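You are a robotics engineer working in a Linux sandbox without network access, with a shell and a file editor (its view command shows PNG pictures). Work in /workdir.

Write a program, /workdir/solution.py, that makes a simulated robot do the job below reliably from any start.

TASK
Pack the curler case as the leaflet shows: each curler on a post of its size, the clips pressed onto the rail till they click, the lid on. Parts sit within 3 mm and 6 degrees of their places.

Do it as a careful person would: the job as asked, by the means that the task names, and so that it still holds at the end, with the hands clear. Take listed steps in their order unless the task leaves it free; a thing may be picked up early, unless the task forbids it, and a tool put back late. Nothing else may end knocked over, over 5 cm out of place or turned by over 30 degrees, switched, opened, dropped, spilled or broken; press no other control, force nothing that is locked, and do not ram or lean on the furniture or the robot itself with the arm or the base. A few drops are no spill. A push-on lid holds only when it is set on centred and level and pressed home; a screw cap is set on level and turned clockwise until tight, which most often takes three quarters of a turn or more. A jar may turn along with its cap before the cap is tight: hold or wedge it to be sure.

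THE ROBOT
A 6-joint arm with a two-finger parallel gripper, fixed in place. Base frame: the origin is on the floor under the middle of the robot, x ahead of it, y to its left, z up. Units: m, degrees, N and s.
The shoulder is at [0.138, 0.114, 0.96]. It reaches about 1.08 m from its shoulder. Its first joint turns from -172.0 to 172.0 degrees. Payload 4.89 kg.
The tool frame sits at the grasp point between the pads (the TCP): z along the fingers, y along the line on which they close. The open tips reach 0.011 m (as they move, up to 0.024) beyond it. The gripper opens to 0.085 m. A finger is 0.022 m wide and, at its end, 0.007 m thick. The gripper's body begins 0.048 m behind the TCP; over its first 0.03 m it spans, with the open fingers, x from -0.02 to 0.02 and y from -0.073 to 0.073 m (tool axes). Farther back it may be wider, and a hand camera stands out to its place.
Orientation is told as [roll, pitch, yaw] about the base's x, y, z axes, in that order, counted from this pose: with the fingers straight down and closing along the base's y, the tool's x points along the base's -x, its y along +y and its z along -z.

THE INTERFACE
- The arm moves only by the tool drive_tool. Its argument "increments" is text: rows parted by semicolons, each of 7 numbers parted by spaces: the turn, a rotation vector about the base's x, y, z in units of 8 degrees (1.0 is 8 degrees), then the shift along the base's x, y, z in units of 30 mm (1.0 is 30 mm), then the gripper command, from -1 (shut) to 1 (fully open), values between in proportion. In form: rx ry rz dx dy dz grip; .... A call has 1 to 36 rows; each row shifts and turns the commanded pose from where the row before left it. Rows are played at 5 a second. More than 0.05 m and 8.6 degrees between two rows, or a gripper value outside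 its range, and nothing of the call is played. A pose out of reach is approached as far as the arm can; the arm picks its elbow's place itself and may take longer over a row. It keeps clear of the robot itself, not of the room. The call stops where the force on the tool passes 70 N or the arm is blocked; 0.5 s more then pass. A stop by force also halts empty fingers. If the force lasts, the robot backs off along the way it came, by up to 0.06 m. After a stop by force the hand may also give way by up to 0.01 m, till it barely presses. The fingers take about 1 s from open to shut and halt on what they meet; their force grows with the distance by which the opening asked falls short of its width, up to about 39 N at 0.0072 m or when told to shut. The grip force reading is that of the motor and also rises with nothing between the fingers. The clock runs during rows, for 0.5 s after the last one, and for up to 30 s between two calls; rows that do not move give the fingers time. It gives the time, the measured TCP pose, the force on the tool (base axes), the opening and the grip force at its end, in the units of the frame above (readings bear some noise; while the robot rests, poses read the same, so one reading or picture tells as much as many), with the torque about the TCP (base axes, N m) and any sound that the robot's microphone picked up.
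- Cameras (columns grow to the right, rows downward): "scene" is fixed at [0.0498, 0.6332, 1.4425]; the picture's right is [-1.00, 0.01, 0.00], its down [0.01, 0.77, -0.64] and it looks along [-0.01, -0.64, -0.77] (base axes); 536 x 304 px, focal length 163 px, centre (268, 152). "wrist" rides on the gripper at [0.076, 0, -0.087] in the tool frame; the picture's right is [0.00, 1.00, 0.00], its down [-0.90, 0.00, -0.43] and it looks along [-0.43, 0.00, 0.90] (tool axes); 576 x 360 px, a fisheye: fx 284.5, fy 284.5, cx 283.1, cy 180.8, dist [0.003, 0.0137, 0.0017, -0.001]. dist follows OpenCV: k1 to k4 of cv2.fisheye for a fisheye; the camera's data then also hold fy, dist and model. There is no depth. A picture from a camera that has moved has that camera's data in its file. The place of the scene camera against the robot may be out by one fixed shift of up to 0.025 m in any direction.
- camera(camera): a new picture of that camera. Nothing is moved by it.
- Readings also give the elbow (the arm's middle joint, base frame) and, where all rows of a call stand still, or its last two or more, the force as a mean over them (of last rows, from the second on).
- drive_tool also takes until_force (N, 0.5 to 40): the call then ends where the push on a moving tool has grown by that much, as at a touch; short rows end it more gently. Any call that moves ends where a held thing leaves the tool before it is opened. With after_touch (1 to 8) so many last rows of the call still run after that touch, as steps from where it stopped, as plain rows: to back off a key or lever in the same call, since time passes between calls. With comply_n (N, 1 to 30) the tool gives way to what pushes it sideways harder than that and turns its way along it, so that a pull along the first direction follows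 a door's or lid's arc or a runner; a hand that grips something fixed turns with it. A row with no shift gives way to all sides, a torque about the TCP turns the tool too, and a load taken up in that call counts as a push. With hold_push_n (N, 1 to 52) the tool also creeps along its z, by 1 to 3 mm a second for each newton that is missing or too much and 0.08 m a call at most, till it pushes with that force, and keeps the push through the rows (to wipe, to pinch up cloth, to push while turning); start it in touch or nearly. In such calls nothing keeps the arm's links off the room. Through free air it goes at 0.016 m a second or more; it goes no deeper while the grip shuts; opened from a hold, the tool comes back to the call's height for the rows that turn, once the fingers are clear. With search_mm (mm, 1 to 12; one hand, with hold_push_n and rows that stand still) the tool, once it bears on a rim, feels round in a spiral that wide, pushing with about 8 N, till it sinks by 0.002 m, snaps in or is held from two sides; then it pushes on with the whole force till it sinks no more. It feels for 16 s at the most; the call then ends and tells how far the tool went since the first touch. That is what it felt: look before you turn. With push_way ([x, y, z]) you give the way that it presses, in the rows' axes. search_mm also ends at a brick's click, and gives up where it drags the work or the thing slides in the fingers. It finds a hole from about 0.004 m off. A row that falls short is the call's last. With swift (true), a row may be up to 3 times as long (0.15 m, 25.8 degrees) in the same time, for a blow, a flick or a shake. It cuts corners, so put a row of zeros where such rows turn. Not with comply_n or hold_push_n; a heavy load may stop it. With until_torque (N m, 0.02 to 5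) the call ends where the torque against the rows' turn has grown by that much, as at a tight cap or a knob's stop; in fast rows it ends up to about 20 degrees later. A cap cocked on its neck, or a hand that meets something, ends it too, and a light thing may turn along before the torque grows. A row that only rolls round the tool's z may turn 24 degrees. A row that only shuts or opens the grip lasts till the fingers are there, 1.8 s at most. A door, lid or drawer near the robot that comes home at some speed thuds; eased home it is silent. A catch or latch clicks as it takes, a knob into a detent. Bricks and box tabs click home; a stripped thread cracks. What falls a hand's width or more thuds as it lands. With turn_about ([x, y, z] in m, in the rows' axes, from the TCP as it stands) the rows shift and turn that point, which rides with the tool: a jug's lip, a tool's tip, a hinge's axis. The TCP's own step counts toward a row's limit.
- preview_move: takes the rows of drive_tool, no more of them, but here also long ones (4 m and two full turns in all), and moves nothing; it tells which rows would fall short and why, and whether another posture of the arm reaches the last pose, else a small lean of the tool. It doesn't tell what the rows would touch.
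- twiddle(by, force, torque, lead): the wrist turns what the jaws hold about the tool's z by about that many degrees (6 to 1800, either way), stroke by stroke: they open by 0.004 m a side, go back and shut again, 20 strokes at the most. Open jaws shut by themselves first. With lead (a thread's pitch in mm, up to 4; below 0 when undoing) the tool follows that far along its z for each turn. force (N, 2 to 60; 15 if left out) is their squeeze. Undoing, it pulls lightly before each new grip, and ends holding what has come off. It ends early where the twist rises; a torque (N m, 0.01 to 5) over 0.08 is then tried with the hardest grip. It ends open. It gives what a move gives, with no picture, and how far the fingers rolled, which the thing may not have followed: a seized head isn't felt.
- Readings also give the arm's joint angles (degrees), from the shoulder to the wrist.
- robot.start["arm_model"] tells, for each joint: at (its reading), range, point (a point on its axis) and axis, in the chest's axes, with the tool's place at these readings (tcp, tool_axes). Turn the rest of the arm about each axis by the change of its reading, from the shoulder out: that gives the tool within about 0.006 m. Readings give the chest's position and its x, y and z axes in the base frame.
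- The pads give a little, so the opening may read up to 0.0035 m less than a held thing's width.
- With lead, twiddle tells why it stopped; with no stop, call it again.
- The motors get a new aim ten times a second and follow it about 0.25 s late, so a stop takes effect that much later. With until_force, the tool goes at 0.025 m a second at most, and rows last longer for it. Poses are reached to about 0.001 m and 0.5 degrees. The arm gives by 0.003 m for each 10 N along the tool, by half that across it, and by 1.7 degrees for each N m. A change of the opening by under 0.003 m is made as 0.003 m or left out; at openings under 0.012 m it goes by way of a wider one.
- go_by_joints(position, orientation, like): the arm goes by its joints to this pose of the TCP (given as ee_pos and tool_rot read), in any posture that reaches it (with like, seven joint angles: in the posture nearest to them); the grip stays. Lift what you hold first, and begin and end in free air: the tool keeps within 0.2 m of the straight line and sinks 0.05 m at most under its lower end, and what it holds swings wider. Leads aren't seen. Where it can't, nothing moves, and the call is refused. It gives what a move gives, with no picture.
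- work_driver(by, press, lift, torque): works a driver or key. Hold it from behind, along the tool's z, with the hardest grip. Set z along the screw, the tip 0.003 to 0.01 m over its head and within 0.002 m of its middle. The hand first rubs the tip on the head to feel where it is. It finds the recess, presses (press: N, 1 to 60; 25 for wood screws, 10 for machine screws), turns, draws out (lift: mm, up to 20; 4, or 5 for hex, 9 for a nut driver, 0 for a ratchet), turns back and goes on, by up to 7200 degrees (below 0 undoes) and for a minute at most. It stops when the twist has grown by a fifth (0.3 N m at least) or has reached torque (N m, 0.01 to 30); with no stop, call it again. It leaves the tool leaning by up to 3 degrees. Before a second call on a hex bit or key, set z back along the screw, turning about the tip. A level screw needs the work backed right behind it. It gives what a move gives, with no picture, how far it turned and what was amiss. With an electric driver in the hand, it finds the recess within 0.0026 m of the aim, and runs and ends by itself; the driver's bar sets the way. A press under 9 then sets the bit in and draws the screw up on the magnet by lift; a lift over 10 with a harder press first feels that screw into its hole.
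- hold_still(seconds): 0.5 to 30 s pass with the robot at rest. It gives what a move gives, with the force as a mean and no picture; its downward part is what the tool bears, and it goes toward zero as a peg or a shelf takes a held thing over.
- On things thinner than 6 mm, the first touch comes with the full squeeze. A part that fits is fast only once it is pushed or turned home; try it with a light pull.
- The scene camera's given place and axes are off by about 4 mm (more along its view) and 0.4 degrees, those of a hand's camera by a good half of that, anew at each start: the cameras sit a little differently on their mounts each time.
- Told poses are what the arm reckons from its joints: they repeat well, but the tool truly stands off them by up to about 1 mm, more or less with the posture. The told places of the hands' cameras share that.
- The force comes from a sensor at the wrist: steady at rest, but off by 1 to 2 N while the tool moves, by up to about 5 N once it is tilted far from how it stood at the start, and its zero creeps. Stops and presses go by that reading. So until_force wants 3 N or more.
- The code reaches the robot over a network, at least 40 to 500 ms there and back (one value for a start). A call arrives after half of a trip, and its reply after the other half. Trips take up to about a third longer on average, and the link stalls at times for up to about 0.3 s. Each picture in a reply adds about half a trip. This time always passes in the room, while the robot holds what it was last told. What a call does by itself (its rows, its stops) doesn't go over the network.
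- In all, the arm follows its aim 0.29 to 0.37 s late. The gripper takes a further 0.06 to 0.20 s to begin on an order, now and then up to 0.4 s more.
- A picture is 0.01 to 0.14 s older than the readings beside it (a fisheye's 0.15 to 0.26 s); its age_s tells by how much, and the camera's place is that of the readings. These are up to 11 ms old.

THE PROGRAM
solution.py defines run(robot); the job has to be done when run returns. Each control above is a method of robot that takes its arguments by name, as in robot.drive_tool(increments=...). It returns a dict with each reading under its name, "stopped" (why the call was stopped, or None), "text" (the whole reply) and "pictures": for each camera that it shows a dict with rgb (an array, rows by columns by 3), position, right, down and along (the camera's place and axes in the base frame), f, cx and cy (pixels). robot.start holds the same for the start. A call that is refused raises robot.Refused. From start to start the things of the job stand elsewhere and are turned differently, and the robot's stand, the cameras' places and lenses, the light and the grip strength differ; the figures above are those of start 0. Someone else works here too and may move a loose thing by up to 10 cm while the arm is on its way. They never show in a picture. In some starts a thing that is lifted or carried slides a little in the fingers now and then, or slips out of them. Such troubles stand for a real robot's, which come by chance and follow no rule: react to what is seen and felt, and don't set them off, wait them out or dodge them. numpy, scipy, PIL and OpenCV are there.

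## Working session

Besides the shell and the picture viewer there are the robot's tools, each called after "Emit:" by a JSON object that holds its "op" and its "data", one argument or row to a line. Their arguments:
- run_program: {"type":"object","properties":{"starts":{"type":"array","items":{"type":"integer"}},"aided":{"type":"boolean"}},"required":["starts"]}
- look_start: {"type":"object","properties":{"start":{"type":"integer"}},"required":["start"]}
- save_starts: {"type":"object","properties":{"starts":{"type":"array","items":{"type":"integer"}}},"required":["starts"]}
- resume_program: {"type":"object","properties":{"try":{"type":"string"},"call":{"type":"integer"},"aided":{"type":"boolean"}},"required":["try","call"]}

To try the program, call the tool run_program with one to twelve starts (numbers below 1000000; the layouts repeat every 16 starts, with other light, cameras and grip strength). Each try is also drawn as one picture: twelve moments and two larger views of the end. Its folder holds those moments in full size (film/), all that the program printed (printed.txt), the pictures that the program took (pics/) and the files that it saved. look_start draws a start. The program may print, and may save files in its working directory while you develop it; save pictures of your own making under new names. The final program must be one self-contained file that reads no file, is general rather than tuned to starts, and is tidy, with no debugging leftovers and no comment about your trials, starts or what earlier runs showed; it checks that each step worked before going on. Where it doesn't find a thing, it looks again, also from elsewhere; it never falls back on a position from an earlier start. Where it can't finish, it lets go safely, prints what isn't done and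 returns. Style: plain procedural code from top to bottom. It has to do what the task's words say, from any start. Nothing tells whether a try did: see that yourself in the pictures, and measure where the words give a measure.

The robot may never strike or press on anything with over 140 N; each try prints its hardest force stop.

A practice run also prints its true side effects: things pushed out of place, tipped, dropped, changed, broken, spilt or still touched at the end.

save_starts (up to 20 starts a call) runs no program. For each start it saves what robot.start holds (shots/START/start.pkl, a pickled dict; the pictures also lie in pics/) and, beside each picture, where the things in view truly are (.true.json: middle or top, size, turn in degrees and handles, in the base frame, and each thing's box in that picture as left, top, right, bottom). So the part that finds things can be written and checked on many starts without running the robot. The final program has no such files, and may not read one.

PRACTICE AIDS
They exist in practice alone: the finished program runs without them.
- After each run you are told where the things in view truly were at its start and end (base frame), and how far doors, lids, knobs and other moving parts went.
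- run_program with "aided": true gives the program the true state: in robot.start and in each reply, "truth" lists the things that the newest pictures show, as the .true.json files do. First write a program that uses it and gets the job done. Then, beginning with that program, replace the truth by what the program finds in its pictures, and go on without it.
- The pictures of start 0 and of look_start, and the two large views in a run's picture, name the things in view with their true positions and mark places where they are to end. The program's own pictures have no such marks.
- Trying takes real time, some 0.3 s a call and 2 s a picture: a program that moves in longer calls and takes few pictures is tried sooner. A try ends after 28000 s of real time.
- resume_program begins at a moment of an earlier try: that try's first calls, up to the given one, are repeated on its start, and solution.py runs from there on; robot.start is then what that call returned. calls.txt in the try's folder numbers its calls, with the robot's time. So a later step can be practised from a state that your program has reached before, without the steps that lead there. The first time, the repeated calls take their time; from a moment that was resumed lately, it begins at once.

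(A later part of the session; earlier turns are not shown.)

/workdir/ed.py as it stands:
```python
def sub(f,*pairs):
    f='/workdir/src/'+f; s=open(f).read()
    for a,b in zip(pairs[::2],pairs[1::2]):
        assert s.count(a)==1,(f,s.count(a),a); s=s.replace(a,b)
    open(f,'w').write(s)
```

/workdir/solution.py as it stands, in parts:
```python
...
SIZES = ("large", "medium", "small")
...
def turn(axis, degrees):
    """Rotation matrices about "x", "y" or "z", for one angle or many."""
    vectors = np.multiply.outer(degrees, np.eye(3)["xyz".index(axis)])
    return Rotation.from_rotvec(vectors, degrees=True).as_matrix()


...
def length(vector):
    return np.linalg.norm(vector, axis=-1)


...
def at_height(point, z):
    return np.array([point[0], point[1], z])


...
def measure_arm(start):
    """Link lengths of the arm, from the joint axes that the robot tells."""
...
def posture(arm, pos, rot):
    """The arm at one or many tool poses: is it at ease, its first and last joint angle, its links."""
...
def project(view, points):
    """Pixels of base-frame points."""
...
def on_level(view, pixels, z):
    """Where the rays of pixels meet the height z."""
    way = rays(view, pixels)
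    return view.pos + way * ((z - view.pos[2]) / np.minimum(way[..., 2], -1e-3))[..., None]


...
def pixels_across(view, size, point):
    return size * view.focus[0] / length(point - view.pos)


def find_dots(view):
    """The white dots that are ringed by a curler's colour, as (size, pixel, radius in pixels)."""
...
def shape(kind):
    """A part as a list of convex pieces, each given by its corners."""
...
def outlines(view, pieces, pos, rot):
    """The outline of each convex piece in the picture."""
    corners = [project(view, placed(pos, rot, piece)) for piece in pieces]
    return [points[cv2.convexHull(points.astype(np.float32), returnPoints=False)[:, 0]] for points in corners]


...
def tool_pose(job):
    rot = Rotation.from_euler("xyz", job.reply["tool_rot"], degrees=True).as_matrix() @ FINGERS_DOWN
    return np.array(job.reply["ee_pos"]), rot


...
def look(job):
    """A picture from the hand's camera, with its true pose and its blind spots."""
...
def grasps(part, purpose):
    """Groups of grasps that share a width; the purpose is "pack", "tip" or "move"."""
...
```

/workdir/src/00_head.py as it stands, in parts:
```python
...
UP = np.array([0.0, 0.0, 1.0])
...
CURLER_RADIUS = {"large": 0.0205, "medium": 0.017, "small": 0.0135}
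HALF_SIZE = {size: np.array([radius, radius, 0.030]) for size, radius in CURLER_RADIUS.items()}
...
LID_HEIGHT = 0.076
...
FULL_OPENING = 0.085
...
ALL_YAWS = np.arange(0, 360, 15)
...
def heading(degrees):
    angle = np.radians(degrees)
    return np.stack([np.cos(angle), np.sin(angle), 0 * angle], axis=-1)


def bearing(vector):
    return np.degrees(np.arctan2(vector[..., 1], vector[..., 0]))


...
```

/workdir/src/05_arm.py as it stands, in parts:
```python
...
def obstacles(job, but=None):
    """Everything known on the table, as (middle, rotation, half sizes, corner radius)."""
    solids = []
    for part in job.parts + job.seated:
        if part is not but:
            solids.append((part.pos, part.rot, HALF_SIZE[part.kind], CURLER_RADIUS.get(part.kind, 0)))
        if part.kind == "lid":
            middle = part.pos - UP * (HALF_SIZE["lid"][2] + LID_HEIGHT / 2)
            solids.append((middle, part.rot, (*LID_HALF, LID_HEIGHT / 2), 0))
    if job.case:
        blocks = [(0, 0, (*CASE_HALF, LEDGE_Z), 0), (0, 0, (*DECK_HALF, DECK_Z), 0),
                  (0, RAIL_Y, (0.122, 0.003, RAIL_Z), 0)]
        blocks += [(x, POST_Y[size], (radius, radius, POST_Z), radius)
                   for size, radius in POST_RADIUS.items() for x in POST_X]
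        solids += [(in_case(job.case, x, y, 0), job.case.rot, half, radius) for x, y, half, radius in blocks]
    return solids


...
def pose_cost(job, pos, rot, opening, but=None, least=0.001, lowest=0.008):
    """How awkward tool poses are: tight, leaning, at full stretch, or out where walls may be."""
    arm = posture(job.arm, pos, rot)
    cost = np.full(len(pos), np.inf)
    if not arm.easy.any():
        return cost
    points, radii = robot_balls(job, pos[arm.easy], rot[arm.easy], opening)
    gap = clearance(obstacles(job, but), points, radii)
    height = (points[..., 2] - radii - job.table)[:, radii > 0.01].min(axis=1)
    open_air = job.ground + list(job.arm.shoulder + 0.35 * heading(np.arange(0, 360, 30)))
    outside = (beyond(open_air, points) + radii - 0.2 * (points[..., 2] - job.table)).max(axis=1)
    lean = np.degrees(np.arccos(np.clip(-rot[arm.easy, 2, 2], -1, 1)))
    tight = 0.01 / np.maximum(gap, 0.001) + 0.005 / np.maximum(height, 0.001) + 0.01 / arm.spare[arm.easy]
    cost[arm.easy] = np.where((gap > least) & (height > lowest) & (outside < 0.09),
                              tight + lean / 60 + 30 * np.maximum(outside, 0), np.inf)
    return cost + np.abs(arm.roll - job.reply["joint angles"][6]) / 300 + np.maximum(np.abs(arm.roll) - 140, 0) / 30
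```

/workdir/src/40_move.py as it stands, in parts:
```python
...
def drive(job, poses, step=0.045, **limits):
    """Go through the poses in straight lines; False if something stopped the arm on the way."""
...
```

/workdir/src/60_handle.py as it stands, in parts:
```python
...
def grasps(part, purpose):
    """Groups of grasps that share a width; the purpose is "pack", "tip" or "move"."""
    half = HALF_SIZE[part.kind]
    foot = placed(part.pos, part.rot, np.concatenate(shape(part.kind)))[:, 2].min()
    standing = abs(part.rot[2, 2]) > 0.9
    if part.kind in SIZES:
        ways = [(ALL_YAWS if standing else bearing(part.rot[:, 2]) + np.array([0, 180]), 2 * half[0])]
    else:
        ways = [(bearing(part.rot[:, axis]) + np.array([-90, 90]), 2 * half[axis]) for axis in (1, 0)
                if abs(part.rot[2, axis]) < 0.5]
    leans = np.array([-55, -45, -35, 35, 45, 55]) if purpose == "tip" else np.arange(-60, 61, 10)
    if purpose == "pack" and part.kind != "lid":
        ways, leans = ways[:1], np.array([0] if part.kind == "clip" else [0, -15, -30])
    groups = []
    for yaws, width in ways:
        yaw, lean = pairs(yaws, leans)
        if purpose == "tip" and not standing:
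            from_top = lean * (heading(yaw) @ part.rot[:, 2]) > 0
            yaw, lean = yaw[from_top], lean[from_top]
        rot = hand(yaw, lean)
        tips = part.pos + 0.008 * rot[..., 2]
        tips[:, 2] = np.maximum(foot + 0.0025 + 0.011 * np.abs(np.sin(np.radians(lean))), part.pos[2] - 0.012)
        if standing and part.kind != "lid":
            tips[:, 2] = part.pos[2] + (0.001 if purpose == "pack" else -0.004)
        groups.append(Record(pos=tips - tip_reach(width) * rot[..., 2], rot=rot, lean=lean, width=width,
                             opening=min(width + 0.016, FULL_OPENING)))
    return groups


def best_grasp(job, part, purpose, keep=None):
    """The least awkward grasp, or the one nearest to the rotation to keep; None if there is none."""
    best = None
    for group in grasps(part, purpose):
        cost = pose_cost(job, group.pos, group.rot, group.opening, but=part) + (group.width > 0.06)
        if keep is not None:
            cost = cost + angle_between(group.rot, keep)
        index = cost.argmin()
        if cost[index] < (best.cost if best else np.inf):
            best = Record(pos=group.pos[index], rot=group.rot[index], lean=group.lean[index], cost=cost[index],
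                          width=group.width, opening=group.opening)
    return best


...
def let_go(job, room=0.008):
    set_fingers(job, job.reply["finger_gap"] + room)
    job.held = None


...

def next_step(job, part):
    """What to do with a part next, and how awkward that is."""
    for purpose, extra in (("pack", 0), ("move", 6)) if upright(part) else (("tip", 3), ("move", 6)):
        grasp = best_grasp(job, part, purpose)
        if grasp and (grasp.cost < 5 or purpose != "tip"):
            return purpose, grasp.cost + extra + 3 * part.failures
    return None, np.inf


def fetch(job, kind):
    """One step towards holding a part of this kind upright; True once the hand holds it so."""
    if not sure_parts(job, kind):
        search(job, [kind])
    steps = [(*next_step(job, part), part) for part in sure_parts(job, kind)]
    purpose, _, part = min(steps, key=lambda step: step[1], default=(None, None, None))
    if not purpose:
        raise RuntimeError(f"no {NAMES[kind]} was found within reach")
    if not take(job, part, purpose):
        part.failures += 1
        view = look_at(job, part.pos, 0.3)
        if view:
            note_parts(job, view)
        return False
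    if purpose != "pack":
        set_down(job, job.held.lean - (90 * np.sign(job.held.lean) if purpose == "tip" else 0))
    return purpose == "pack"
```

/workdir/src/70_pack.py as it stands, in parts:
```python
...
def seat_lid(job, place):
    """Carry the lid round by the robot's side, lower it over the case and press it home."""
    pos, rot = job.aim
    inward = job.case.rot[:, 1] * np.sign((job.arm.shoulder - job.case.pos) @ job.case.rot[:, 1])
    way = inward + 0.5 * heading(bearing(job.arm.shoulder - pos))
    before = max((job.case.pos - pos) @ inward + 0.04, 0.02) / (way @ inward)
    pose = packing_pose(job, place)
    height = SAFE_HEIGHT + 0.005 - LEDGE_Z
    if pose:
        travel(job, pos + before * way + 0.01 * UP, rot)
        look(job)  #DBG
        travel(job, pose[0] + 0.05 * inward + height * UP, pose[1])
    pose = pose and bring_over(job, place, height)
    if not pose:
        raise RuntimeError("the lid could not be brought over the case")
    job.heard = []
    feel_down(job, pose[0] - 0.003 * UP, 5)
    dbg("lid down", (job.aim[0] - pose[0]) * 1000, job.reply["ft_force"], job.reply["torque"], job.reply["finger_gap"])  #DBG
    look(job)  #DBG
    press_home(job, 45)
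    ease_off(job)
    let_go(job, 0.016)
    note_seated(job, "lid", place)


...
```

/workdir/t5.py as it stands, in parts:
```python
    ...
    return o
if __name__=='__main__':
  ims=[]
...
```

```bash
    feel_down(job, pose[0] - 0.003 * UP, 5)
    dbg("lid down", (job.aim[0] - pose[0]) * 1000, job.reply["ft_force"], job.reply["torque"], job.reply["finger_gap"])  #DBG
    look(job)  #DBG
    press_home(job, 45)
    ease_off(job)
    let_go(job, 0.016)
    note_seated(job, "lid", place)


def free_places(job, kind):
    """The places in the case that still lack a part of this kind."""
    if kind in SIZES:
        places = [(x, POST_Y[kind], DECK_Z + CURLER_HEIGHT / 2) for x in POST_X]
    elif kind == "clip":
        places = [(x, RAIL_Y, DECK_Z + HALF_SIZE["clip"][2]) for x in SLOT_X]
    else:
        places = [(0, 0, LEDGE_Z + LID_HEIGHT + HALF_SIZE["lid"][2])]
    return [place for place in places if place not in [part.place for part in job.seated]]


def pack(job, kind):
    """Fill all places of one kind, the farthest from the part first."""
    seat = seat_curler if kind in SIZES else seat_clip if kind == "clip" else seat_lid
    for _ in range(10 + 6 * NEEDED[kind]):
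        places = free_places(job, kind)
        if not places:
            return
        if fetch(job, kind):
            seat(job, max(places, key=lambda place: apart(in_case(job.case, *place), job.aim[0])))
            if kind != "lid":
                check_case(job)
    raise RuntimeError(f"a {NAMES[kind]} could not be put in its place")


def withdraw(job):
    """Let go of anything still held and lift the hand clear."""
    if job.held:
        feel_down(job, at_height(job.aim[0], job.table), 4)
        let_go(job, 0.012)
    pos, rot = job.aim
    drive(job, [(at_height(pos, max(pos[2], job.table + 0.28)), rot)], step=0.03)


def run(robot):
    job = Record(robot=robot, reply=robot.start, arm=measure_arm(robot.start), opening=FULL_OPENING, held=None,
                 mount=np.zeros(6), table=USUAL_TABLE, case=None, parts=[], seated=[], ground=[], heard=[],
                 last_view=None)
    job.aim = tool_pose(job)
    dbg_start(job)  #DBG
    try:
        survey(job)
        for kind in NEEDED:
            pack(job, kind)
        print("The case is packed and its lid is on.")
    except (RuntimeError, robot.Refused) as trouble:
        missing = [f"{len(free_places(job, kind))} x {NAMES[kind]}" for kind in NEEDED if free_places(job, kind)]
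        print(f"Not finished: {trouble}. Not in place: {', '.join(missing)}.")
    withdraw(job)
    dbg_end(job)  #DBG
E
cat > dbg.py <<'E'


import pickle, time
np.set_printoptions(linewidth=200, precision=3, suppress=True)
D = Record(job=None, pics=[], calls=0, t0=time.process_time())
def dbg(*a): print('[%5.1f p%d]' % (D.job.reply['time_s'], len(D.pics)), *a)
def dbg_start(job): D.job = job; D.pics = []
def dbg_call(job, n, limits):
    D.calls += 1
    s = job.reply['stopped']
    if s and 'as much as was asked' not in s: dbg('STOP', s, job.reply['ee_pos'], job.reply['ft_force'])
    h = [l for l in job.reply['text'].splitlines() if l.startswith('heard')]
    if h: dbg('HEARD', h)
def dbg_arrive(job, pos, rot, went):
    e = (job.aim[0] - pos) * 1000; a = angle_between(job.aim[1], rot)
    if not went or length(e) > 1.5 or a > 1: dbg('ARRIVE', went, e, '%.1f' % a, pos, job.reply['joint angles'], job.reply['text'][:150].replace('\n', ' | '))
def dbg_picture(job, p):
    q = {k: v for k, v in p.items() if k != 'rgb'}
    D.pics.append(dict(pic=q, png=cv2.imencode('.png', p['rgb'])[1], reply={k: job.reply[k] for k in ('ee_pos', 'tool_rot', 'finger_gap', 'time_s')},
        mount=job.mount.copy(), table=job.table, case=job.case and dict(vars(job.case)), held=job.held and dict(vars(job.held)),
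        seated=[dict(vars(s)) for s in job.seated]))
def dbg_parts(job):
    dbg('parts', {k: (len(sure_parts(job, k)), sum(p.kind == k for p in job.parts)) for k in NEEDED})
def dbg_end(job):
    look(job)
    pickle.dump(D.pics, open('pics.pkl', 'wb')); dbg('END calls', D.calls, 'cpu %.0f' % (time.process_time() - D.t0))
E
cat > build.sh <<'E'
#!/bin/bash
cd /workdir
if [ "$1" = final ]; then cat src/*.py | grep -v '#DBG' > solution.py; else cat src/*.py dbg.py $1 > solution.py; fi
python3 -m py_compile solution.py && wc -l solution.py
E
chmod +x build.sh
python3 - <<'E'
from ed import sub
sub('00_head.py','return np.degrees(Rotation.from_matrix(a @ b.T).magnitude())','return np.degrees(Rotation.from_matrix(a @ b.T).magnitude())',
'CURLER_HEIGHT = 0.060','NAMES = {"large": "large curler", "medium": "medium curler", "small": "small curler", "clip": "clip", "lid": "lid"}\nCURLER_HEIGHT = 0.060')
sub('20_case.py','return Record(pos=best[1], rot=best[2])','return Record(pos=best[1], rot=best[2], score=best[0])')
sub('30_parts.py','length(part.view.pos - view.pos) > 0.05','length(part.seen_from - view.pos) > 0.05','part.pos, part.rot, part.distance, part.view = new.pos, new.rot, distance, view','part.pos, part.rot, part.distance, part.seen_from = new.pos, new.rot, distance, view.pos')
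sub('60_handle.py','part.view is view, part.pos','part.seen_from is view.pos, part.pos','if part.view is not view:','if part.seen_from is not view.pos:','view=job.last_view','seen_from=job.aim[0]')
sub('70_pack.py',''', heard=[],
                 last_view=None)''',''', heard=[])''')
E
./build.sh
cat > t10.py <<'E'
import pickle,json,os,time,glob
exec(open('solution.py').read())
for s in sorted(map(int,os.listdir('shots'))):
    d=pickle.load(open(f'shots/{s}/start.pkl','rb'))
    T=[t for f in glob.glob(f'shots/{s}/pics/*.true.json') for t in json.load(open(f))['things']]
    job=Record(robot=Record(start=d),reply=d,arm=measure_arm(d),table=.74,case=None,parts=[],seated=[],ground=[],held=None); job.aim=tool_pose(job)
    C=np.array([t['centre'] for t in T if t['name'].endswith('curler')])
    a=likely_places(job)
    k=[t for t in T if t['name']=='curler case'][0]; job.case=Record(pos=at_height(k['centre'],.74),rot=turn('z',k['yaw']))
    v=make_view(d['pictures']['wrist']); g=guess_case(v,.74,np.median(C,0))
    job.ground=[np.array(t['centre']) for t in T]
    out=''
    for l in [t for t in T if t['name'].endswith('lid')][:1]:
        lid=Record(kind='lid',pos=at_height(l['centre'],.829),rot=turn('z',l['yaw'])); job.parts=[lid]
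        job.ground+=list(placed(lid.pos,lid.rot,slab(0.115,(-0.085,0),(0.085,0))))
        b=best_grasp(job,lid,'pack'); out='lid r %.2f '%apart(lid.pos,job.arm.shoulder)+('NONE' if not b else 'lean %d w %.3f cost %.1f'%(b.lean,b.width,b.cost))
    print(s,len(a),'aim err',(a[0]-np.median(C,0))[:2],'case score %.1f err %.3f'%(g.score,apart(g.pos,job.case.pos)),out)
E
python3 t10.py
```

```text
1237 solution.py
0 6 aim err [-0.043  0.13 ] case score 47.4 err 0.012 lid r 0.59 lean 0 w 0.070 cost 2.5
1 5 aim err [0.019 0.038] case score 47.1 err 0.009 lid r 0.79 lean 0 w 0.070 cost 2.7
2 5 aim err [-0.004  0.031] case score 48.7 err 0.010 lid r 0.91 lean -20 w 0.070 cost 2.8
3 6 aim err [-0.07   0.037] case score 47.3 err 0.010 lid r 1.00 lean -40 w 0.018 cost 3.4
4 6 aim err [-0.078 -0.041] case score 30.6 err 0.013 lid r 0.90 lean -20 w 0.018 cost 2.8
5 6 aim err [ 0.006 -0.011] case score 45.7 err 0.002 lid r 0.68 lean 0 w 0.070 cost 2.7
6 5 aim err [-0.004 -0.031] case score 22.9 err 0.073 lid r 1.03 lean 50 w 0.018 cost 3.8
7 6 aim err [0.011 0.014] case score 35.5 err 0.013 lid r 1.07 lean 50 w 0.018 cost 5.2
8 6 aim err [0.04  0.036] case score 46.5 err 0.007 lid r 0.99 lean -30 w 0.018 cost 3.0
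9 5 aim err [-0.058  0.006] case score 27.5 err 0.009 lid r 0.84 lean 0 w 0.070 cost 2.6
10 6 aim err [-0.088  0.071] case score 47.2 err 0.010 lid r 1.03 lean 50 w 0.018 cost 4.1
11 5 aim err [-0.054  0.07 ] case score 41.2 err 0.010 lid r 1.05 NONE
12 6 aim err [-0.048  0.009] case score 34.9 err 0.013 lid r 1.06 lean 50 w 0.018 cost 4.7
13 6 aim err [-0.026  0.153] case score 47.9 err 0.006 lid r 0.96 lean -30 w 0.018 cost 2.9
14 6 aim err [-0.028 -0.052] case score 48.2 err 0.006 lid r 0.88 lean -10 w 0.070 cost 2.7
15 5 aim err [-0.073  0.014] case score 38.9 err 0.009 lid r 0.89 lean -10 w 0.070 cost 2.7
16 5 aim err [-0.082 -0.063] case score 38.2 err 0.008 lid r 0.59 lean 0 w 0.070 cost 2.6
17 4 aim err [0.071 0.081] case score 37.2 err 0.012 lid r 0.79 lean -20 w 0.018 cost 2.8
18 6 aim err [-0.013 -0.01 ] case score 47.5 err 0.004 lid r 0.91 lean -20 w 0.018 cost 2.9
19 5 aim err [-0.054  0.061] case score 42.8 err 0.008 lid r 1.00 lean -40 w 0.018 cost 3.3
20 6 aim err [-0.053  0.074] case score 48.4 err 0.009 lid r 0.90 lean -10 w 0.070 cost 2.9
21 5 aim err [-0.021  0.001] case score 45.8 err 0.010 lid r 0.68 lean 0 w 0.070 cost 2.7
22 6 aim err [-0.038 -0.059] case score 46.9 err 0.009 lid r 1.03 lean 50 w 0.018 cost 3.9
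23 5 aim err [ 0.008 -0.152] case score 42.6 err 0.007 lid r 1.07 lean 50 w 0.018 cost 5.0
24 6 aim err [0.023 0.035] case score 49.3 err 0.007 lid r 0.99 lean -30 w 0.018 cost 3.0
25 5 aim err [-0.023  0.095] case score 27.4 err 0.015 lid r 0.84 lean 0 w 0.070 cost 2.6
26 6 aim err [-0.109  0.057] case score 34.3 err 0.017 lid r 1.03 lean 50 w 0.018 cost 4.1
27 6 aim err [-0.098 -0.041] case score 45.6 err 0.011 lid r 1.05 NONE
28 5 aim err [-0.014 -0.057] case score 40.0 err 0.015 lid r 1.06 lean 50 w 0.018 cost 4.4
29 6 aim err [-0.116 -0.02 ] case score 48.1 err 0.006 lid r 0.96 lean -30 w 0.018 cost 3.1
30 6 aim err [-0.017  0.013] case score 45.6 err 0.010 lid r 0.88 lean -10 w 0.070 cost 2.8
31 6 aim err [-0.117  0.023] case score 49.1 err 0.004 lid r 0.89 lean -10 w 0.070 cost 2.6
34 5 aim err [-0.027  0.02 ] case score 46.8 err 0.011 lid r 0.91 lean -20 w 0.070 cost 2.8
37 6 aim err [ 0.017 -0.017] case score 48.8 err 0.006 lid r 0.68 lean 0 w 0.070 cost 2.7
46 6 aim err [-0.006 -0.092] case score 38.4 err 0.015 lid r 0.88 lean -20 w 0.018 cost 2.8
53 6 aim err [-0.05   0.102] case score 47.9 err 0.007 lid r 0.68 lean 0 w 0.070 cost 2.5
```

```bash
cd /workdir && wc -l src/* && cat > t11.py <<'E'
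import pickle,json,os,time,glob
exec(open('solution.py').read())
for s in (11,7,12):
    d=pickle.load(open(f'shots/{s}/start.pkl','rb')); arm=measure_arm(d)
    T=[t for f in glob.glob(f'shots/{s}/pics/*.true.json') for t in json.load(open(f))['things']]
    l=[t for t in T if t['name'].endswith('lid')][0]; print(l)
    lid=Record(kind='lid',pos=at_height(l['centre'],.829),rot=turn('z',l['yaw']))
    for g in grasps(lid,'pack'):
        p=posture(arm,g.pos,g.rot)
        for i in np.argsort(-p.spare)[:8]: print('  w',g.width,'lean',g.lean[i],'spare %.3f roll %.0f'%(p.spare[i],p.roll[i]),'W1 z %.3f'%p.links[i,2,2])
E
python3 t11.py
```

```text
  110 src/00_head.py
  115 src/05_arm.py
  122 src/10_pictures.py
   71 src/20_case.py
  169 src/30_parts.py
  135 src/40_move.py
  156 src/50_survey.py
  155 src/60_handle.py
  178 src/70_pack.py
 1211 total
{'name': 'curler case lid', 'centre': [0.64, 0.878, 0.791], 'size': [0.264, 0.204, 0.102], 'yaw': -168.0, 'tilt': 0, 'foot_top_z': [0.74, 0.842], 'box': [399, 226, 500, 317]}
  w 0.018 lean 50 spare -0.019 roll -147 W1 z 0.934
  w 0.018 lean -50 spare -0.019 roll 33 W1 z 0.934
  w 0.018 lean -60 spare -0.019 roll 27 W1 z 0.884
  w 0.018 lean 60 spare -0.019 roll -153 W1 z 0.884
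  w 0.018 lean -40 spare -0.029 roll 36 W1 z 0.978
  w 0.018 lean 40 spare -0.029 roll -144 W1 z 0.978
  w 0.018 lean 30 spare -0.048 roll -142 W1 z 1.015
  w 0.018 lean -30 spare -0.048 roll 38 W1 z 1.015
  w 0.07 lean -60 spare -0.010 roll -45 W1 z 0.896
  w 0.07 lean 60 spare -0.010 roll 135 W1 z 0.896
  w 0.07 lean 50 spare -0.014 roll 129 W1 z 0.944
  w 0.07 lean -50 spare -0.014 roll -51 W1 z 0.944
  w 0.07 lean 40 spare -0.028 roll 126 W1 z 0.985
  w 0.07 lean -40 spare -0.028 roll -54 W1 z 0.985
  w 0.07 lean 30 spare -0.049 roll 125 W1 z 1.019
  w 0.07 lean -30 spare -0.049 roll -55 W1 z 1.019
{'name': 'curler case lid', 'centre': [0.759, 0.807, 0.791], 'size': [0.264, 0.204, 0.102], 'yaw': -107.0, 'tilt': 0, 'foot_top_z': [0.74, 0.842], 'box': [567, 149, 614, 265]}
  w 0.018 lean 60 spare 0.015 roll 158 W1 z 0.881
  w 0.018 lean -60 spare 0.015 roll -22 W1 z 0.881
  w 0.018 lean -50 spare 0.009 roll -26 W1 z 0.929
  w 0.018 lean 50 spare 0.009 roll 154 W1 z 0.929
  w 0.018 lean -40 spare -0.009 roll -30 W1 z 0.974
  w 0.018 lean 40 spare -0.009 roll 150 W1 z 0.974
  w 0.018 lean 30 spare -0.036 roll 149 W1 z 1.012
  w 0.018 lean -30 spare -0.036 roll -31 W1 z 1.012
  w 0.07 lean -50 spare -0.088 roll 58 W1 z 0.953
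  w 0.07 lean 50 spare -0.088 roll -122 W1 z 0.953
  w 0.07 lean -60 spare -0.090 roll 54 W1 z 0.906
  w 0.07 lean 60 spare -0.090 roll -126 W1 z 0.906
  w 0.07 lean -40 spare -0.093 roll 61 W1 z 0.992
  w 0.07 lean 40 spare -0.093 roll -119 W1 z 0.992
  w 0.07 lean -30 spare -0.103 roll 62 W1 z 1.024
  w 0.07 lean 30 spare -0.103 roll -118 W1 z 1.024
{'name': 'curler case lid', 'centre': [0.657, 0.87, 0.791], 'size': [0.264, 0.204, 0.102], 'yaw': -93.0, 'tilt': 0, 'foot_top_z': [0.74, 0.842], 'box': [564, 174, 615, 265]}
  w 0.018 lean 60 spare 0.017 roll 151 W1 z 0.885
  w 0.018 lean -60 spare 0.017 roll -29 W1 z 0.885
  w 0.018 lean -50 spare 0.012 roll -34 W1 z 0.935
  w 0.018 lean 50 spare 0.012 roll 146 W1 z 0.935
  w 0.018 lean -40 spare -0.005 roll -38 W1 z 0.979
  w 0.018 lean 40 spare -0.005 roll 142 W1 z 0.979
  w 0.018 lean 30 spare -0.031 roll 140 W1 z 1.016
  w 0.018 lean -30 spare -0.031 roll -40 W1 z 1.016
  w 0.07 lean -50 spare -0.057 roll 48 W1 z 0.942
  w 0.07 lean 50 spare -0.057 roll -132 W1 z 0.942
  w 0.07 lean 60 spare -0.059 roll -137 W1 z 0.894
  w 0.07 lean -60 spare -0.059 roll 43 W1 z 0.894
  w 0.07 lean 40 spare -0.063 roll -128 W1 z 0.983
  w 0.07 lean -40 spare -0.063 roll 52 W1 z 0.983
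  w 0.07 lean 30 spare -0.076 roll -127 W1 z 1.017
  w 0.07 lean -30 spare -0.076 roll 53 W1 z 1.017
```

```bash
cd /workdir && python3 - <<'E'
from ed import sub
sub('05_arm.py','''        if part is not but:
            solids.append((part.pos, part.rot, HALF_SIZE[part.kind], CURLER_RADIUS.get(part.kind, 0)))
''','''        if part is but:
            continue
        solids.append((part.pos, part.rot, HALF_SIZE[part.kind], CURLER_RADIUS.get(part.kind, 0)))
''','0.005 / np.maximum(height, 0.001)','0.003 / np.maximum(height - lowest, 0.003)')
sub('60_handle.py','''        ways = [(ALL_YAWS if standing else bearing(part.rot[:, 2]) + np.array([0, 180]), 2 * half[0])]
    else:
        ways = [(bearing(part.rot[:, axis]) + np.array([-90, 90]), 2 * half[axis]) for axis in (1, 0)
                if abs(part.rot[2, axis]) < 0.5]
''','''        ways = [(ALL_YAWS if standing else bearing(part.rot[:, 2]) + np.array([0, 180]), 2 * half[0], 0)]
    elif part.kind == "lid" and purpose == "move":
        ways = [(bearing(part.rot[:, 0]) + skew + np.array([0, 180]), 2 * half[1], abs(skew) / 8)
                for skew in range(-40, 41, 10)]
    else:
        ways = [(bearing(part.rot[:, axis]) + np.array([-90, 90]), 2 * half[axis], 60 * half[axis]) for axis in (1, 0)
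                if abs(part.rot[2, axis]) < 0.5]
''','for yaws, width in ways:','for yaws, width, extra in ways:',
'''        if standing and part.kind != "lid":
''','''        room = 0.016
        if part.kind == "lid" and purpose == "move":
            tips -= 0.022 * part.rot[:, 0] * np.sign(rot[..., 2] @ part.rot[:, 0])[:, None]
            room = 0.05
        elif standing and part.kind != "lid":
''','opening=min(width + 0.016, FULL_OPENING)))','opening=min(width + room, FULL_OPENING), extra=extra))',
'cost = pose_cost(job, group.pos, group.rot, group.opening, but=part) + (group.width > 0.06)',
'lowest = 0.008 + LID_HEIGHT * (part.kind == "lid")\n        cost = pose_cost(job, group.pos, group.rot, group.opening, but=part, lowest=lowest) + group.extra',
'''    if purpose != "pack":
        set_down''','''    if purpose == "move" and kind == "lid":
        draw_nearer(job, part)
    elif purpose != "pack":
        set_down''',
'''def next_step(''','''def inward(job):
    """The level direction across the case that points to the robot's side."""
    return job.case.rot[:, 1] * np.sign((job.arm.shoulder - job.case.pos) @ job.case.rot[:, 1])


def draw_nearer(job, lid):
    """Slide the held lid over the table towards the robot."""
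    shift = 0.055 * inward(job) + 0.025 * heading(bearing(job.arm.shoulder - lid.pos))
    drive(job, [(job.aim[0] + shift + 0.001 * UP, job.aim[1])], step=0.005, until_force=12)
    let_go(job, 0.03)
    lid.pos, lid.distance = lid.pos + shift, np.inf
    job.parts.append(lid)


def next_step(''')
sub('70_pack.py','''    inward = job.case.rot[:, 1] * np.sign((job.arm.shoulder - job.case.pos) @ job.case.rot[:, 1])
    way = inward + 0.5''','''    front = inward(job)
    way = front + 0.5''','@ inward + 0.04, 0.02) / (way @ inward)','@ front + 0.04, 0.02) / (way @ front)','0.05 * inward +','0.05 * front +')
E
./build.sh; sed -i "s/b=best_grasp(job,lid,'pack');/b=best_grasp(job,lid,'pack') or best_grasp(job,lid,'move');/" t10.py; python3 t10.py | head -16 | cut -d' ' -f1,11-
```

```text
1262 solution.py
0 47.4 err 0.012 lid r 0.59 lean 0 w 0.018 cost 1.0
1 0.009 lid r 0.79 lean 0 w 0.018 cost 0.8
2 err 0.010 lid r 0.91 lean -10 w 0.018 cost 1.4
3 47.3 err 0.010 lid r 1.00 lean -40 w 0.018 cost 2.1
4 0.013 lid r 0.90 lean -10 w 0.018 cost 1.1
5 err 0.002 lid r 0.68 lean 0 w 0.018 cost 0.8
6 0.073 lid r 1.03 lean 50 w 0.018 cost 2.3
7 0.013 lid r 1.07 lean 50 w 0.018 cost 3.8
8 err 0.007 lid r 0.99 lean -30 w 0.018 cost 1.5
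9 err 0.009 lid r 0.84 lean 0 w 0.018 cost 1.1
10 err 0.010 lid r 1.03 lean 50 w 0.018 cost 2.6
11 41.2 err 0.010 lid r 1.05 lean -40 w 0.018 cost 4.2
12 err 0.013 lid r 1.06 lean 50 w 0.018 cost 3.3
13 err 0.006 lid r 0.96 lean -20 w 0.018 cost 1.5
14 0.006 lid r 0.88 lean 0 w 0.018 cost 1.2
15 err 0.009 lid r 0.89 lean 10 w 0.018 cost 1.4
```

Emit:
{"op": "run_program", "data": {
  "starts": [3]
}}

```text
start 3: the program ran to its end; ended at 617 s after 375 calls; force stops 0; side effects: none; picture: runs/009_start3/film.png
truly, at the start (base frame, m): curler case middle [0.58, 0.4, 0.781], turned -90.0 degrees; large curler middle [0.415, 0.095, 0.77], turned 90.0 degrees; large curler middle [0.683, 0.616, 0.77], turned 118.0 degrees; large curler middle [0.482, 0.032, 0.77], turned -127.0 degrees; large curler middle [0.653, 0.101, 0.77], turned -128.0 degrees; medium curler middle [0.589, 0.206, 0.77], turned 68.0 degrees; medium curler middle [0.763, 0.105, 0.77], turned 31.0 degrees; medium curler middle [0.519, 0.103, 0.77], turned 149.0 degrees; medium curler middle [0.514, 0.221, 0.77], turned 163.0 degrees; small curler middle [0.764, 0.043, 0.77], turned -83.0 degrees; small curler middle [0.48, -0.06, 0.77], turned -98.0 degrees; small curler middle [0.579, 0.087, 0.77], turned -131.0 degrees; small curler middle [0.67, 0.183, 0.77], turned -101.0 degrees; curler case lid middle [0.668, 0.793, 0.791], turned 9.0 degrees; curler clip middle [0.469, 0.712, 0.748], turned -67.0 degrees; curler clip middle [0.478, 0.922, 0.748], turned -82.0 degrees
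truly, at the end (base frame, m): curler case middle [0.58, 0.4, 0.781], turned -90.0 degrees; large curler middle [0.645, 0.304, 0.812], turned 106.0 degrees; large curler middle [0.645, 0.368, 0.812], turned 133.0 degrees; large curler middle [0.646, 0.496, 0.812], turned -36.0 degrees; large curler middle [0.645, 0.432, 0.812], turned -144.0 degrees; medium curler middle [0.591, 0.432, 0.812], turned 83.0 degrees; medium curler middle [0.593, 0.303, 0.812], turned 47.0 degrees; medium curler middle [0.591, 0.495, 0.812], turned 180.0 degrees; medium curler middle [0.592, 0.367, 0.812], turned -136.0 degrees; small curler middle [0.546, 0.303, 0.812], turned -53.0 degrees; small curler middle [0.545, 0.496, 0.812], turned -38.0 degrees; small curler middle [0.545, 0.431, 0.812], turned -101.0 degrees; small curler middle [0.545, 0.367, 0.812], turned -85.0 degrees; curler case lid middle [0.668, 0.793, 0.791], turned 9.0 degrees; curler clip middle [0.501, 0.499, 0.801], turned 91.0 degrees; curler clip middle [0.478, 0.922, 0.748], turned -82.0 degrees
5.6 p52] take small pack lean 0 cost 0.32 True [671.155 183.496 769.477] [0. 0. 1.]
[432.4 p52] grasped 0.0264 29.7 [-0.455 -0.396  0.408]
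[437.8 p53] edges 103 89 -0.09558668167851721
[443.4 p53] curler down [ 0.862  0.079 -0.2  ] [0.3, -0.3, 0.9] 0.0264
[448.7 p54] case (array([579.857, 399.764, 739.477]), np.float64(-89.69929203914099))
[455.7 p55] take small pack lean -15 cost 0.87 True [765.601  42.908 769.477] [0. 0. 1.]
[462.2 p55] grasped 0.026 29.6 [ 0.366 -0.068  0.323]
[468.2 p56] edges 110 104 -0.19324570013793893
[473.9 p56] curler down [-0.092 -0.067  0.   ] [0.4, -0.9, 0.9] 0.026
[479.3 p57] case (array([579.932, 399.685, 739.477]), np.float64(-89.72904255437676))
[487.3 p58] take clip tip lean -35 cost 1.72 True [470.031 711.976 747.977] [-0.921 -0.389  0.   ]
[494.3 p58] grasped 0.026 29.4 [-0.    -0.218  0.892]
[494.3 p58] set down [0.475 0.645 0.   ] 180 55 cost 2.72
[504.6 p59] down at [-0.109  0.115  0.487] [1.3, -1.8, 0.2]
[510.9 p60] take clip pack lean 0 cost 1.21 True [475.966 644.992 757.977] [0. 0. 1.]
[517.7 p60] grasped 0.0156 29.7 [ 0.334  0.208 -0.177]
[524.0 p61] edges 91 82 -0.04155309342789976
[527.4 p61] clip down [-0.004 -0.309  9.799] [0.2, -0.3, -0.3] 0.0156
[527.4 p61] set down [0.51 0.19 0.  ] 90 0 cost 1.01
[536.4 p62] down at [ 0.068 -0.377 -0.301] [0.2, -0.3, 0.9]
[543.7 p63] case (array([580.353, 399.702, 739.477]), np.float64(-89.64022772067325))
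[551.7 p64] take clip pack lean 0 cost 1.11 True [511.11  189.362 757.977] [0. 0. 1.]
[558.9 p64] grasped 0.0156 30.3 [-0.41  -0.062  0.623]
[565.2 p65] edges 37 36 -1.0283523629873887
[568.9 p65] clip down [0.073 0.683 1.301] [0.3, -0.3, 1.1] 0.0156
[570.0 p65] press [0.5018, 0.4995, 0.8269] [-0.1, 1.5, 8.4] 0.0156 []
[571.1 p65] HEARD ['heard: snap']
[571.1 p65] press [0.5018, 0.4998, 0.826] [-2.4, 0.4, 15.2] 0.0156 ['heard: snap']
[573.6 p65] clicked True
[579.1 p66] case (array([580.176, 399.447, 739.477]), np.float64(-89.62338536368671))
[586.6 p67] take clip move lean 0 cost 1.64 True [548.437 586.801 747.977] [ 0.668 -0.744  0.   ]
[593.7 p67] grasped 0.026 30.0 [-0.437  0.099  0.27 ]
[593.7 p67] set down [0.44  0.644 0.   ] 330 0 cost 2.03
[600.2 p68] down at [ 0.568 -0.546  0.101] [0.3, 0.1, 0.3]
[604.7 p69] take clip tip lean 35 cost 1.86 True [441.508 645.102 747.977] [ 0.858 -0.514  0.   ]
[611.7 p69] grasped 0.026 29.4 [ 0.04   0.097 -0.308]
Not finished: there is no room to put a part down. Not in place: 5 x clip, 1 x lid.
[616.7 p70] END calls 305 cpu 27
```

```bash
cd /workdir && head -70 runs/009_start3/printed.txt | cut -c1-200; grep -c . runs/009_start3/printed.txt; grep -E "ARRIVE|STOP|LOST|touched" runs/009_start3/printed.txt | cut -c1-250
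```

```text
[  7.7 p2] aim [0.514 0.139 0.81 ] 0.7400000000000001 10.845930633671994
[ 25.2 p7] calibrated 69 11 [-1.166 -1.461 -1.585 -2.591  4.789 -2.245] 0.7394765533663558 0.0742231849318955
[ 25.2 p7] guess [0.578 0.398 0.739] -90.00000000000001 49.655552
[ 30.7 p8] case (array([580.22 , 399.769, 739.477]), np.float64(-89.79650935380008))
[ 30.7 p8] parts {'large': (4, 4), 'medium': (4, 5), 'small': (4, 4), 'clip': (3, 4), 'lid': (0, 1)}
[ 36.5 p9] parts {'large': (4, 4), 'medium': (4, 5), 'small': (4, 4), 'clip': (4, 4), 'lid': (0, 1)}
[ 42.0 p10] parts {'large': (4, 4), 'medium': (4, 4), 'small': (4, 4), 'clip': (4, 4), 'lid': (0, 1)}
[ 49.3 p11] parts {'large': (4, 4), 'medium': (4, 4), 'small': (4, 4), 'clip': (4, 6), 'lid': (1, 1)}
[ 53.0 p12] parts {'large': (4, 4), 'medium': (4, 4), 'small': (4, 4), 'clip': (4, 6), 'lid': (1, 1)}
[ 56.2 p13] parts {'large': (4, 4), 'medium': (4, 4), 'small': (4, 4), 'clip': (6, 6), 'lid': (1, 1)}
[ 64.1 p14] take large pack lean 0 cost 0.36 True [416.945  95.35  769.477] [0. 0. 1.]
[ 71.0 p14] grasped 0.0404 29.4 [0.055 0.15  0.477]
[ 76.8 p15] edges 89 89 0.7726173532058717
[ 80.8 p15] curler down [ 0.037 -0.052 37.   ] [1.5, 0.2, -0.2] 0.0404
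[ 80.8 p15] set down [0.755 0.47  0.   ] 30 0 cost 1.32
[ 90.8 p16] down at [-0.104  0.282  0.2  ] [0.4, -0.5, 0.0]
[ 96.8 p17] case (array([580.348, 399.597, 739.477]), np.float64(-89.75694790886114))
[103.2 p18] take large pack lean 0 cost 0.40 True [754.96  469.115 769.477] [0. 0. 1.]
[110.5 p18] grasped 0.04 28.5 [-0.26   0.185  0.477]
[114.8 p19] edges 92 91 -0.4117413414111584
[120.4 p19] curler down [-0.423 -0.312 -0.001] [0.1, -0.3, 0.0] 0.04
[125.7 p20] case (array([580.054, 399.816, 739.477]), np.float64(-89.73399028084528))
[133.2 p21] take large pack lean 0 cost 0.47 True [484.003  32.153 769.477] [0. 0. 1.]
[140.5 p21] grasped 0.04 29.2 [ 0.297 -0.453 -0.223]
[147.9 p22] edges 120 53 -1.6307982298857522
[151.4 p23] case (array([580.389, 399.768, 739.477]), np.float64(-89.7749147181666))
[154.5 p24] edges 89 88 -0.1749364729282253
[160.1 p24] curler down [ 0.736 -0.028 -0.099] [0.3, -0.8, 0.5] 0.04
[165.6 p25] case (array([580.15 , 399.729, 739.477]), np.float64(-89.81081657134821))
[172.3 p26] take large pack lean 0 cost 0.48 True [654.039 101.31  769.477] [0. 0. 1.]
[179.3 p26] grasped 0.04 29.5 [-0.739  0.19   0.877]
[185.1 p27] edges 94 67 -1.3467932875889226
[190.7 p27] curler down [ 0.446 -0.334 -0.002] [0.4, -0.7, 0.7] 0.04
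[196.4 p28] case (array([580.145, 399.748, 739.477]), np.float64(-89.79499471751646))
[203.2 p29] take large pack lean 0 cost 0.72 True [683.985 615.94  769.477] [0. 0. 1.]
[209.9 p29] grasped 0.0404 29.9 [-0.185 -0.44   0.077]
[215.3 p30] edges 80 42 -1.24405222777406
[219.0 p31] case (array([580.241, 399.506, 739.477]), np.float64(-89.80522227836353))
[222.7 p32] edges 78 58 -1.165094147508444
[227.9 p32] curler down [ 0.  0. -3.] [-0.1, -1.4, 4.2] 0.0404
[234.1 p33] case (array([580.182, 399.949, 739.477]), np.float64(-89.77911792704036))
[240.6 p34] take medium pack lean 0 cost 0.34 True [520.362 103.074 769.477] [0. 0. 1.]
[247.5 p34] grasped 0.0332 30.0 [-0.162 -0.174  0.816]
[253.7 p35] edges 62 57 -1.2035601174883068
[259.3 p35] curler down [ 0.337  0.246 -0.3  ] [0.7, -0.2, 0.3] 0.0332
[265.6 p36] case (array([580.061, 399.608, 739.477]), np.float64(-89.84379381870579))
[271.7 p37] take medium pack lean 0 cost 0.54 True [590.574 206.227 769.477] [0. 0. 1.]
[278.3 p37] grasped 0.0332 30.2 [-0.274 -0.127 -0.084]
[284.6 p38] edges 90 88 -0.9209577128390551
[289.9 p38] curler down [ 0.  0. -3.] [-0.7, -1.0, 4.2] 0.0332
[296.0 p39] case (array([580.107, 399.737, 739.477]), np.float64(-89.8044198839622))
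[303.2 p40] take medium pack lean 0 cost 0.64 True [515.735 221.57  769.477] [0. 0. 1.]
[310.0 p40] grasped 0.0332 29.5 [-0.035  0.03   0.316]
[315.1 p41] edges 85 56 -0.7889073669531617
[320.6 p41] curler down [0.096 0.1   0.001] [0.2, -0.5, 0.9] 0.0332
[326.3 p42] case (array([580.336, 399.771, 739.477]), np.float64(-89.78526872242202))
[333.1 p43] take medium pack lean 0 cost 1.41 True [764.698 104.907 769.477] [0. 0. 1.]
[339.7 p43] grasped 0.0328 30.2 [ 0.102 -0.207  0.316]
[345.3 p44] edges 48 44 -0.4599183548001581
[350.6 p44] curler down [ 0.  0. -3.] [-0.4, -1.1, 3.9] 0.0328
[356.5 p45] case (array([580.29 , 399.851, 739.477]), np.float64(-89.75000500425267))
[364.0 p46] take small pack lean 0 cost 0.19 True [481.505 -60.129 769.477] [0. 0. 1.]
[370.5 p46] grasped 0.026 29.7 [ 0.895 -0.571  0.308]
[378.4 p46] ARRIVE True [ 1.214 -1.251  0.197] 0.3 [0.547 0.496 0.91 ] [34.2, 32.3, 0.0, 83.0, 115.3, 89.8, 19.1] time_s: 378.4 | ee_pos: [0.548, 0.4947, 0.9099] | tool_rot: [0.2, 0.1, 15.1] | ft_forc
[378.4 p47] edges 87 82 0.27413567130877925
[383.9 p47] curler down [0.314 0.549 0.097] [0.8, -0.2, 0.6] 0.026
[389.2 p48] case (array([580.16 , 399.873, 739.477]), np.float64(-89.73064279237936))
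[395.8 p49] take small pack lean 0 cost 0.21 True [580.105  87.736 769.477] [0. 0. 1.]
[402.6 p49] grasped 0.026 29.7 [ 0.095  0.264 -0.092]
[408.6 p50] edges 86 78 -0.45779773434912047
110
[378.4 p46] ARRIVE True [ 1.214 -1.251  0.197] 0.3 [0.547 0.496 0.91 ] [34.2, 32.3, 0.0, 83.0, 115.3, 89.8, 19.1] time_s: 378.4 | ee_pos: [0.548, 0.4947, 0.9099] | tool_rot: [0.2, 0.1, 15.1] | ft_force: [0.6, -0.2, -0.4] | mean force: [0.18, -0.41, -
```

View /workdir/runs/009_start3/film.png

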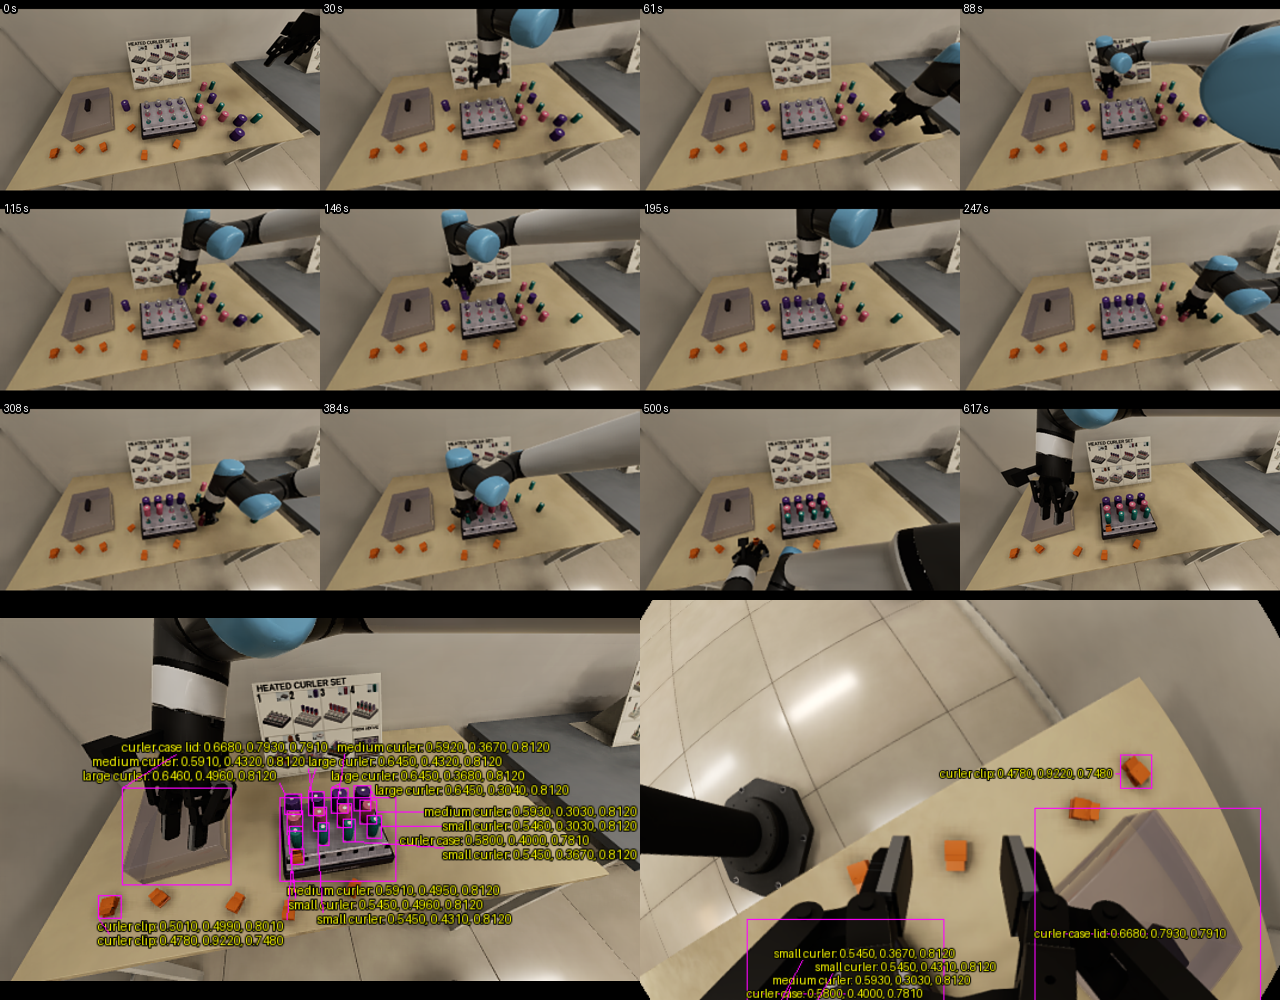

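```bash
cd /workdir && cat > rp.py <<'E'
import pickle,json,os,time,glob,sys
exec(open('/workdir/solution.py').read())
dbg=lambda *a: None
def load(run):
    f=glob.glob(f'/workdir/runs/{run}*/pics.pkl')[0]; return pickle.load(open(f,'rb'))
ARM=measure_arm(pickle.load(open('/workdir/shots/3/start.pkl','rb')))
def state(P,n):
    """job and view of picture n (1-based, as in the log)"""
    e=P[n-1]; p=dict(e['pic']); p['rgb']=cv2.imdecode(e['png'],1)
    job=Record(reply=dict(e['reply'],**{'joint angles':[0]*7}),arm=ARM,mount=e['mount'] if np.any(e['mount']) else P[-1]['mount'],table=P[-1]['table'],case=e['case'] and Record(**e['case']),held=e['held'] and Record(**e['held']),
        seated=[Record(**s) for s in e['seated']],parts=[Record(**s) for s in e.get('parts',[])],ground=e.get('ground',[]),heard=[],opening=.085,robot=Record(camera=lambda camera:{'pictures':{'wrist':p}}))
    job.aim=tool_pose(job)
    global dbg_picture
    dbg_picture=lambda *a: None
    v=look(job); v.rgb=p['rgb']; return job,v
def draw(o,v,part,col=(0,255,0),sc=1):
    for ol in outlines(v,shape(part.kind),part.pos,part.rot): cv2.polylines(o,[np.round(((ol+.5)*sc-.5)*16).astype(np.int32)],True,col,1,cv2.LINE_AA,4)
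def held_part(job):
    pos,rot=tool_pose(job); return Record(kind=job.held.kind,pos=pos+rot@job.held.pos,rot=rot@job.held.rot)
def sheet(ims,cols,out='/workdir/v/a.png'):
    h=max(i.shape[0] for i in ims); w=max(i.shape[1] for i in ims); ims=[np.pad(i,((0,h-i.shape[0]),(0,w-i.shape[1]),(0,0))) for i in ims]
    while len(ims)%cols: ims.append(ims[0]*0)
    cv2.imwrite(out,np.vstack([np.hstack(ims[i:i+cols]) for i in range(0,len(ims),cols)])[:,:,::-1])
def label(o,t): cv2.putText(o,str(t),(4,16),0,.55,(255,255,0),1,cv2.LINE_AA); return o
if __name__=='__main__':
    P=load(sys.argv[1]); ims=[]
    for n in map(int,sys.argv[3:]):
        job,v=state(P,n); o=v.rgb.copy()
        if job.held: draw(o,v,held_part(job))
        for q in job.parts: draw(o,v,q,(0,0,255) if q.sure else (255,0,0))
        ims.append(label(o,n))
    sheet(ims,int(sys.argv[2]))
E
sed -i "s/seated=\[dict(vars(s)) for s in job.seated\]))/seated=[dict(vars(s)) for s in job.seated], parts=[dict(vars(s)) for s in job.parts], ground=list(job.ground)))/" dbg.py
cat > t12.py <<'E'
exec(open('rp.py').read().split("if __name__")[0])
P=load(sys.argv[1]); ims=[]
for n in range(1,len(P)+1):
    if not P[n-1]['held']: continue
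    job,v=state(P,n); h=held_part(job); pos,rot=tool_pose(job)
    o=cv2.resize(v.rgb,None,fx=2,fy=2,interpolation=cv2.INTER_CUBIC); draw(o,v,h,sc=2); ims.append(label(o[260:640,400:740].copy(),n))
    if h.kind in SIZES:
        top=h.pos+h.rot[:,2]*.03; u=project(v,top); d=[(length(px-u),px,r) for s,px,r in find_dots(v) if s==h.kind]
        if d: _,px,r=min(d,key=lambda t:t[0]); print(n,h.kind,'held',job.held.pos*1000,'dot off (tool)',(on_level(v,px,top[2])-top)@rot*1000,'r %.2f'%(r/pixels_across(v,.005,top)))
        else: print(n,'no dot')
sheet(ims[:6]+ims[-9:],5)
E
python3 t12.py 009
```

```text
15 large held [ 0.097 -0.    23.923] dot off (tool) [ 0.168 -0.724 -0.001] r 0.85
16 large held [ 0.097 -0.    23.923] dot off (tool) [ 0.446 -0.687  0.001] r 0.85
19 large held [-0.136 -0.    23.924] dot off (tool) [-0.236  0.365  0.001] r 0.85
22 large held [ 0.453 -0.    23.222] dot off (tool) [-0.913  1.237  0.009] r 0.84
23 large held [ 0.453 -0.    23.222] dot off (tool) [-1.571  0.343 -0.014] r 0.84
24 large held [ 0.453 -0.    23.222] dot off (tool) [-1.198  0.112 -0.   ] r 0.83
27 large held [-0.691  0.    24.325] dot off (tool) [ 0.009  1.111 -0.002] r 0.85
30 large held [ 0.205  0.    23.525] dot off (tool) [0.211 1.575 0.006] r 0.84
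31 large held [ 0.205  0.    23.525] dot off (tool) [-0.603 -0.145  0.002] r 0.84
32 large held [ 0.205  0.    23.525] dot off (tool) [-0.249  1.31  -0.002] r 0.86
35 medium held [-0.155  0.    25.123] dot off (tool) [ 0.019  0.329 -0.002] r 0.80
38 medium held [-0.062  0.    24.224] dot off (tool) [-0.48   0.693  0.003] r 0.83
41 medium held [-0.245  0.    24.622] dot off (tool) [-1.211  0.812 -0.011] r 0.83
44 medium held [ 0.262  0.    24.623] dot off (tool) [-0.371  0.88  -0.001] r 0.84
47 small held [ 0.948 -0.    25.226] dot off (tool) [0.953 1.028 0.005] r 0.83
50 small held [ 0.123 -0.    24.824] dot off (tool) [35.248 33.865 -0.182] r 0.56
53 small held [-0.38   0.    25.324] dot off (tool) [0.461 0.219 0.   ] r 0.85
56 small held [ 2.681 -0.    24.567] dot off (tool) [-10.834   0.379   2.884] r 0.08
```

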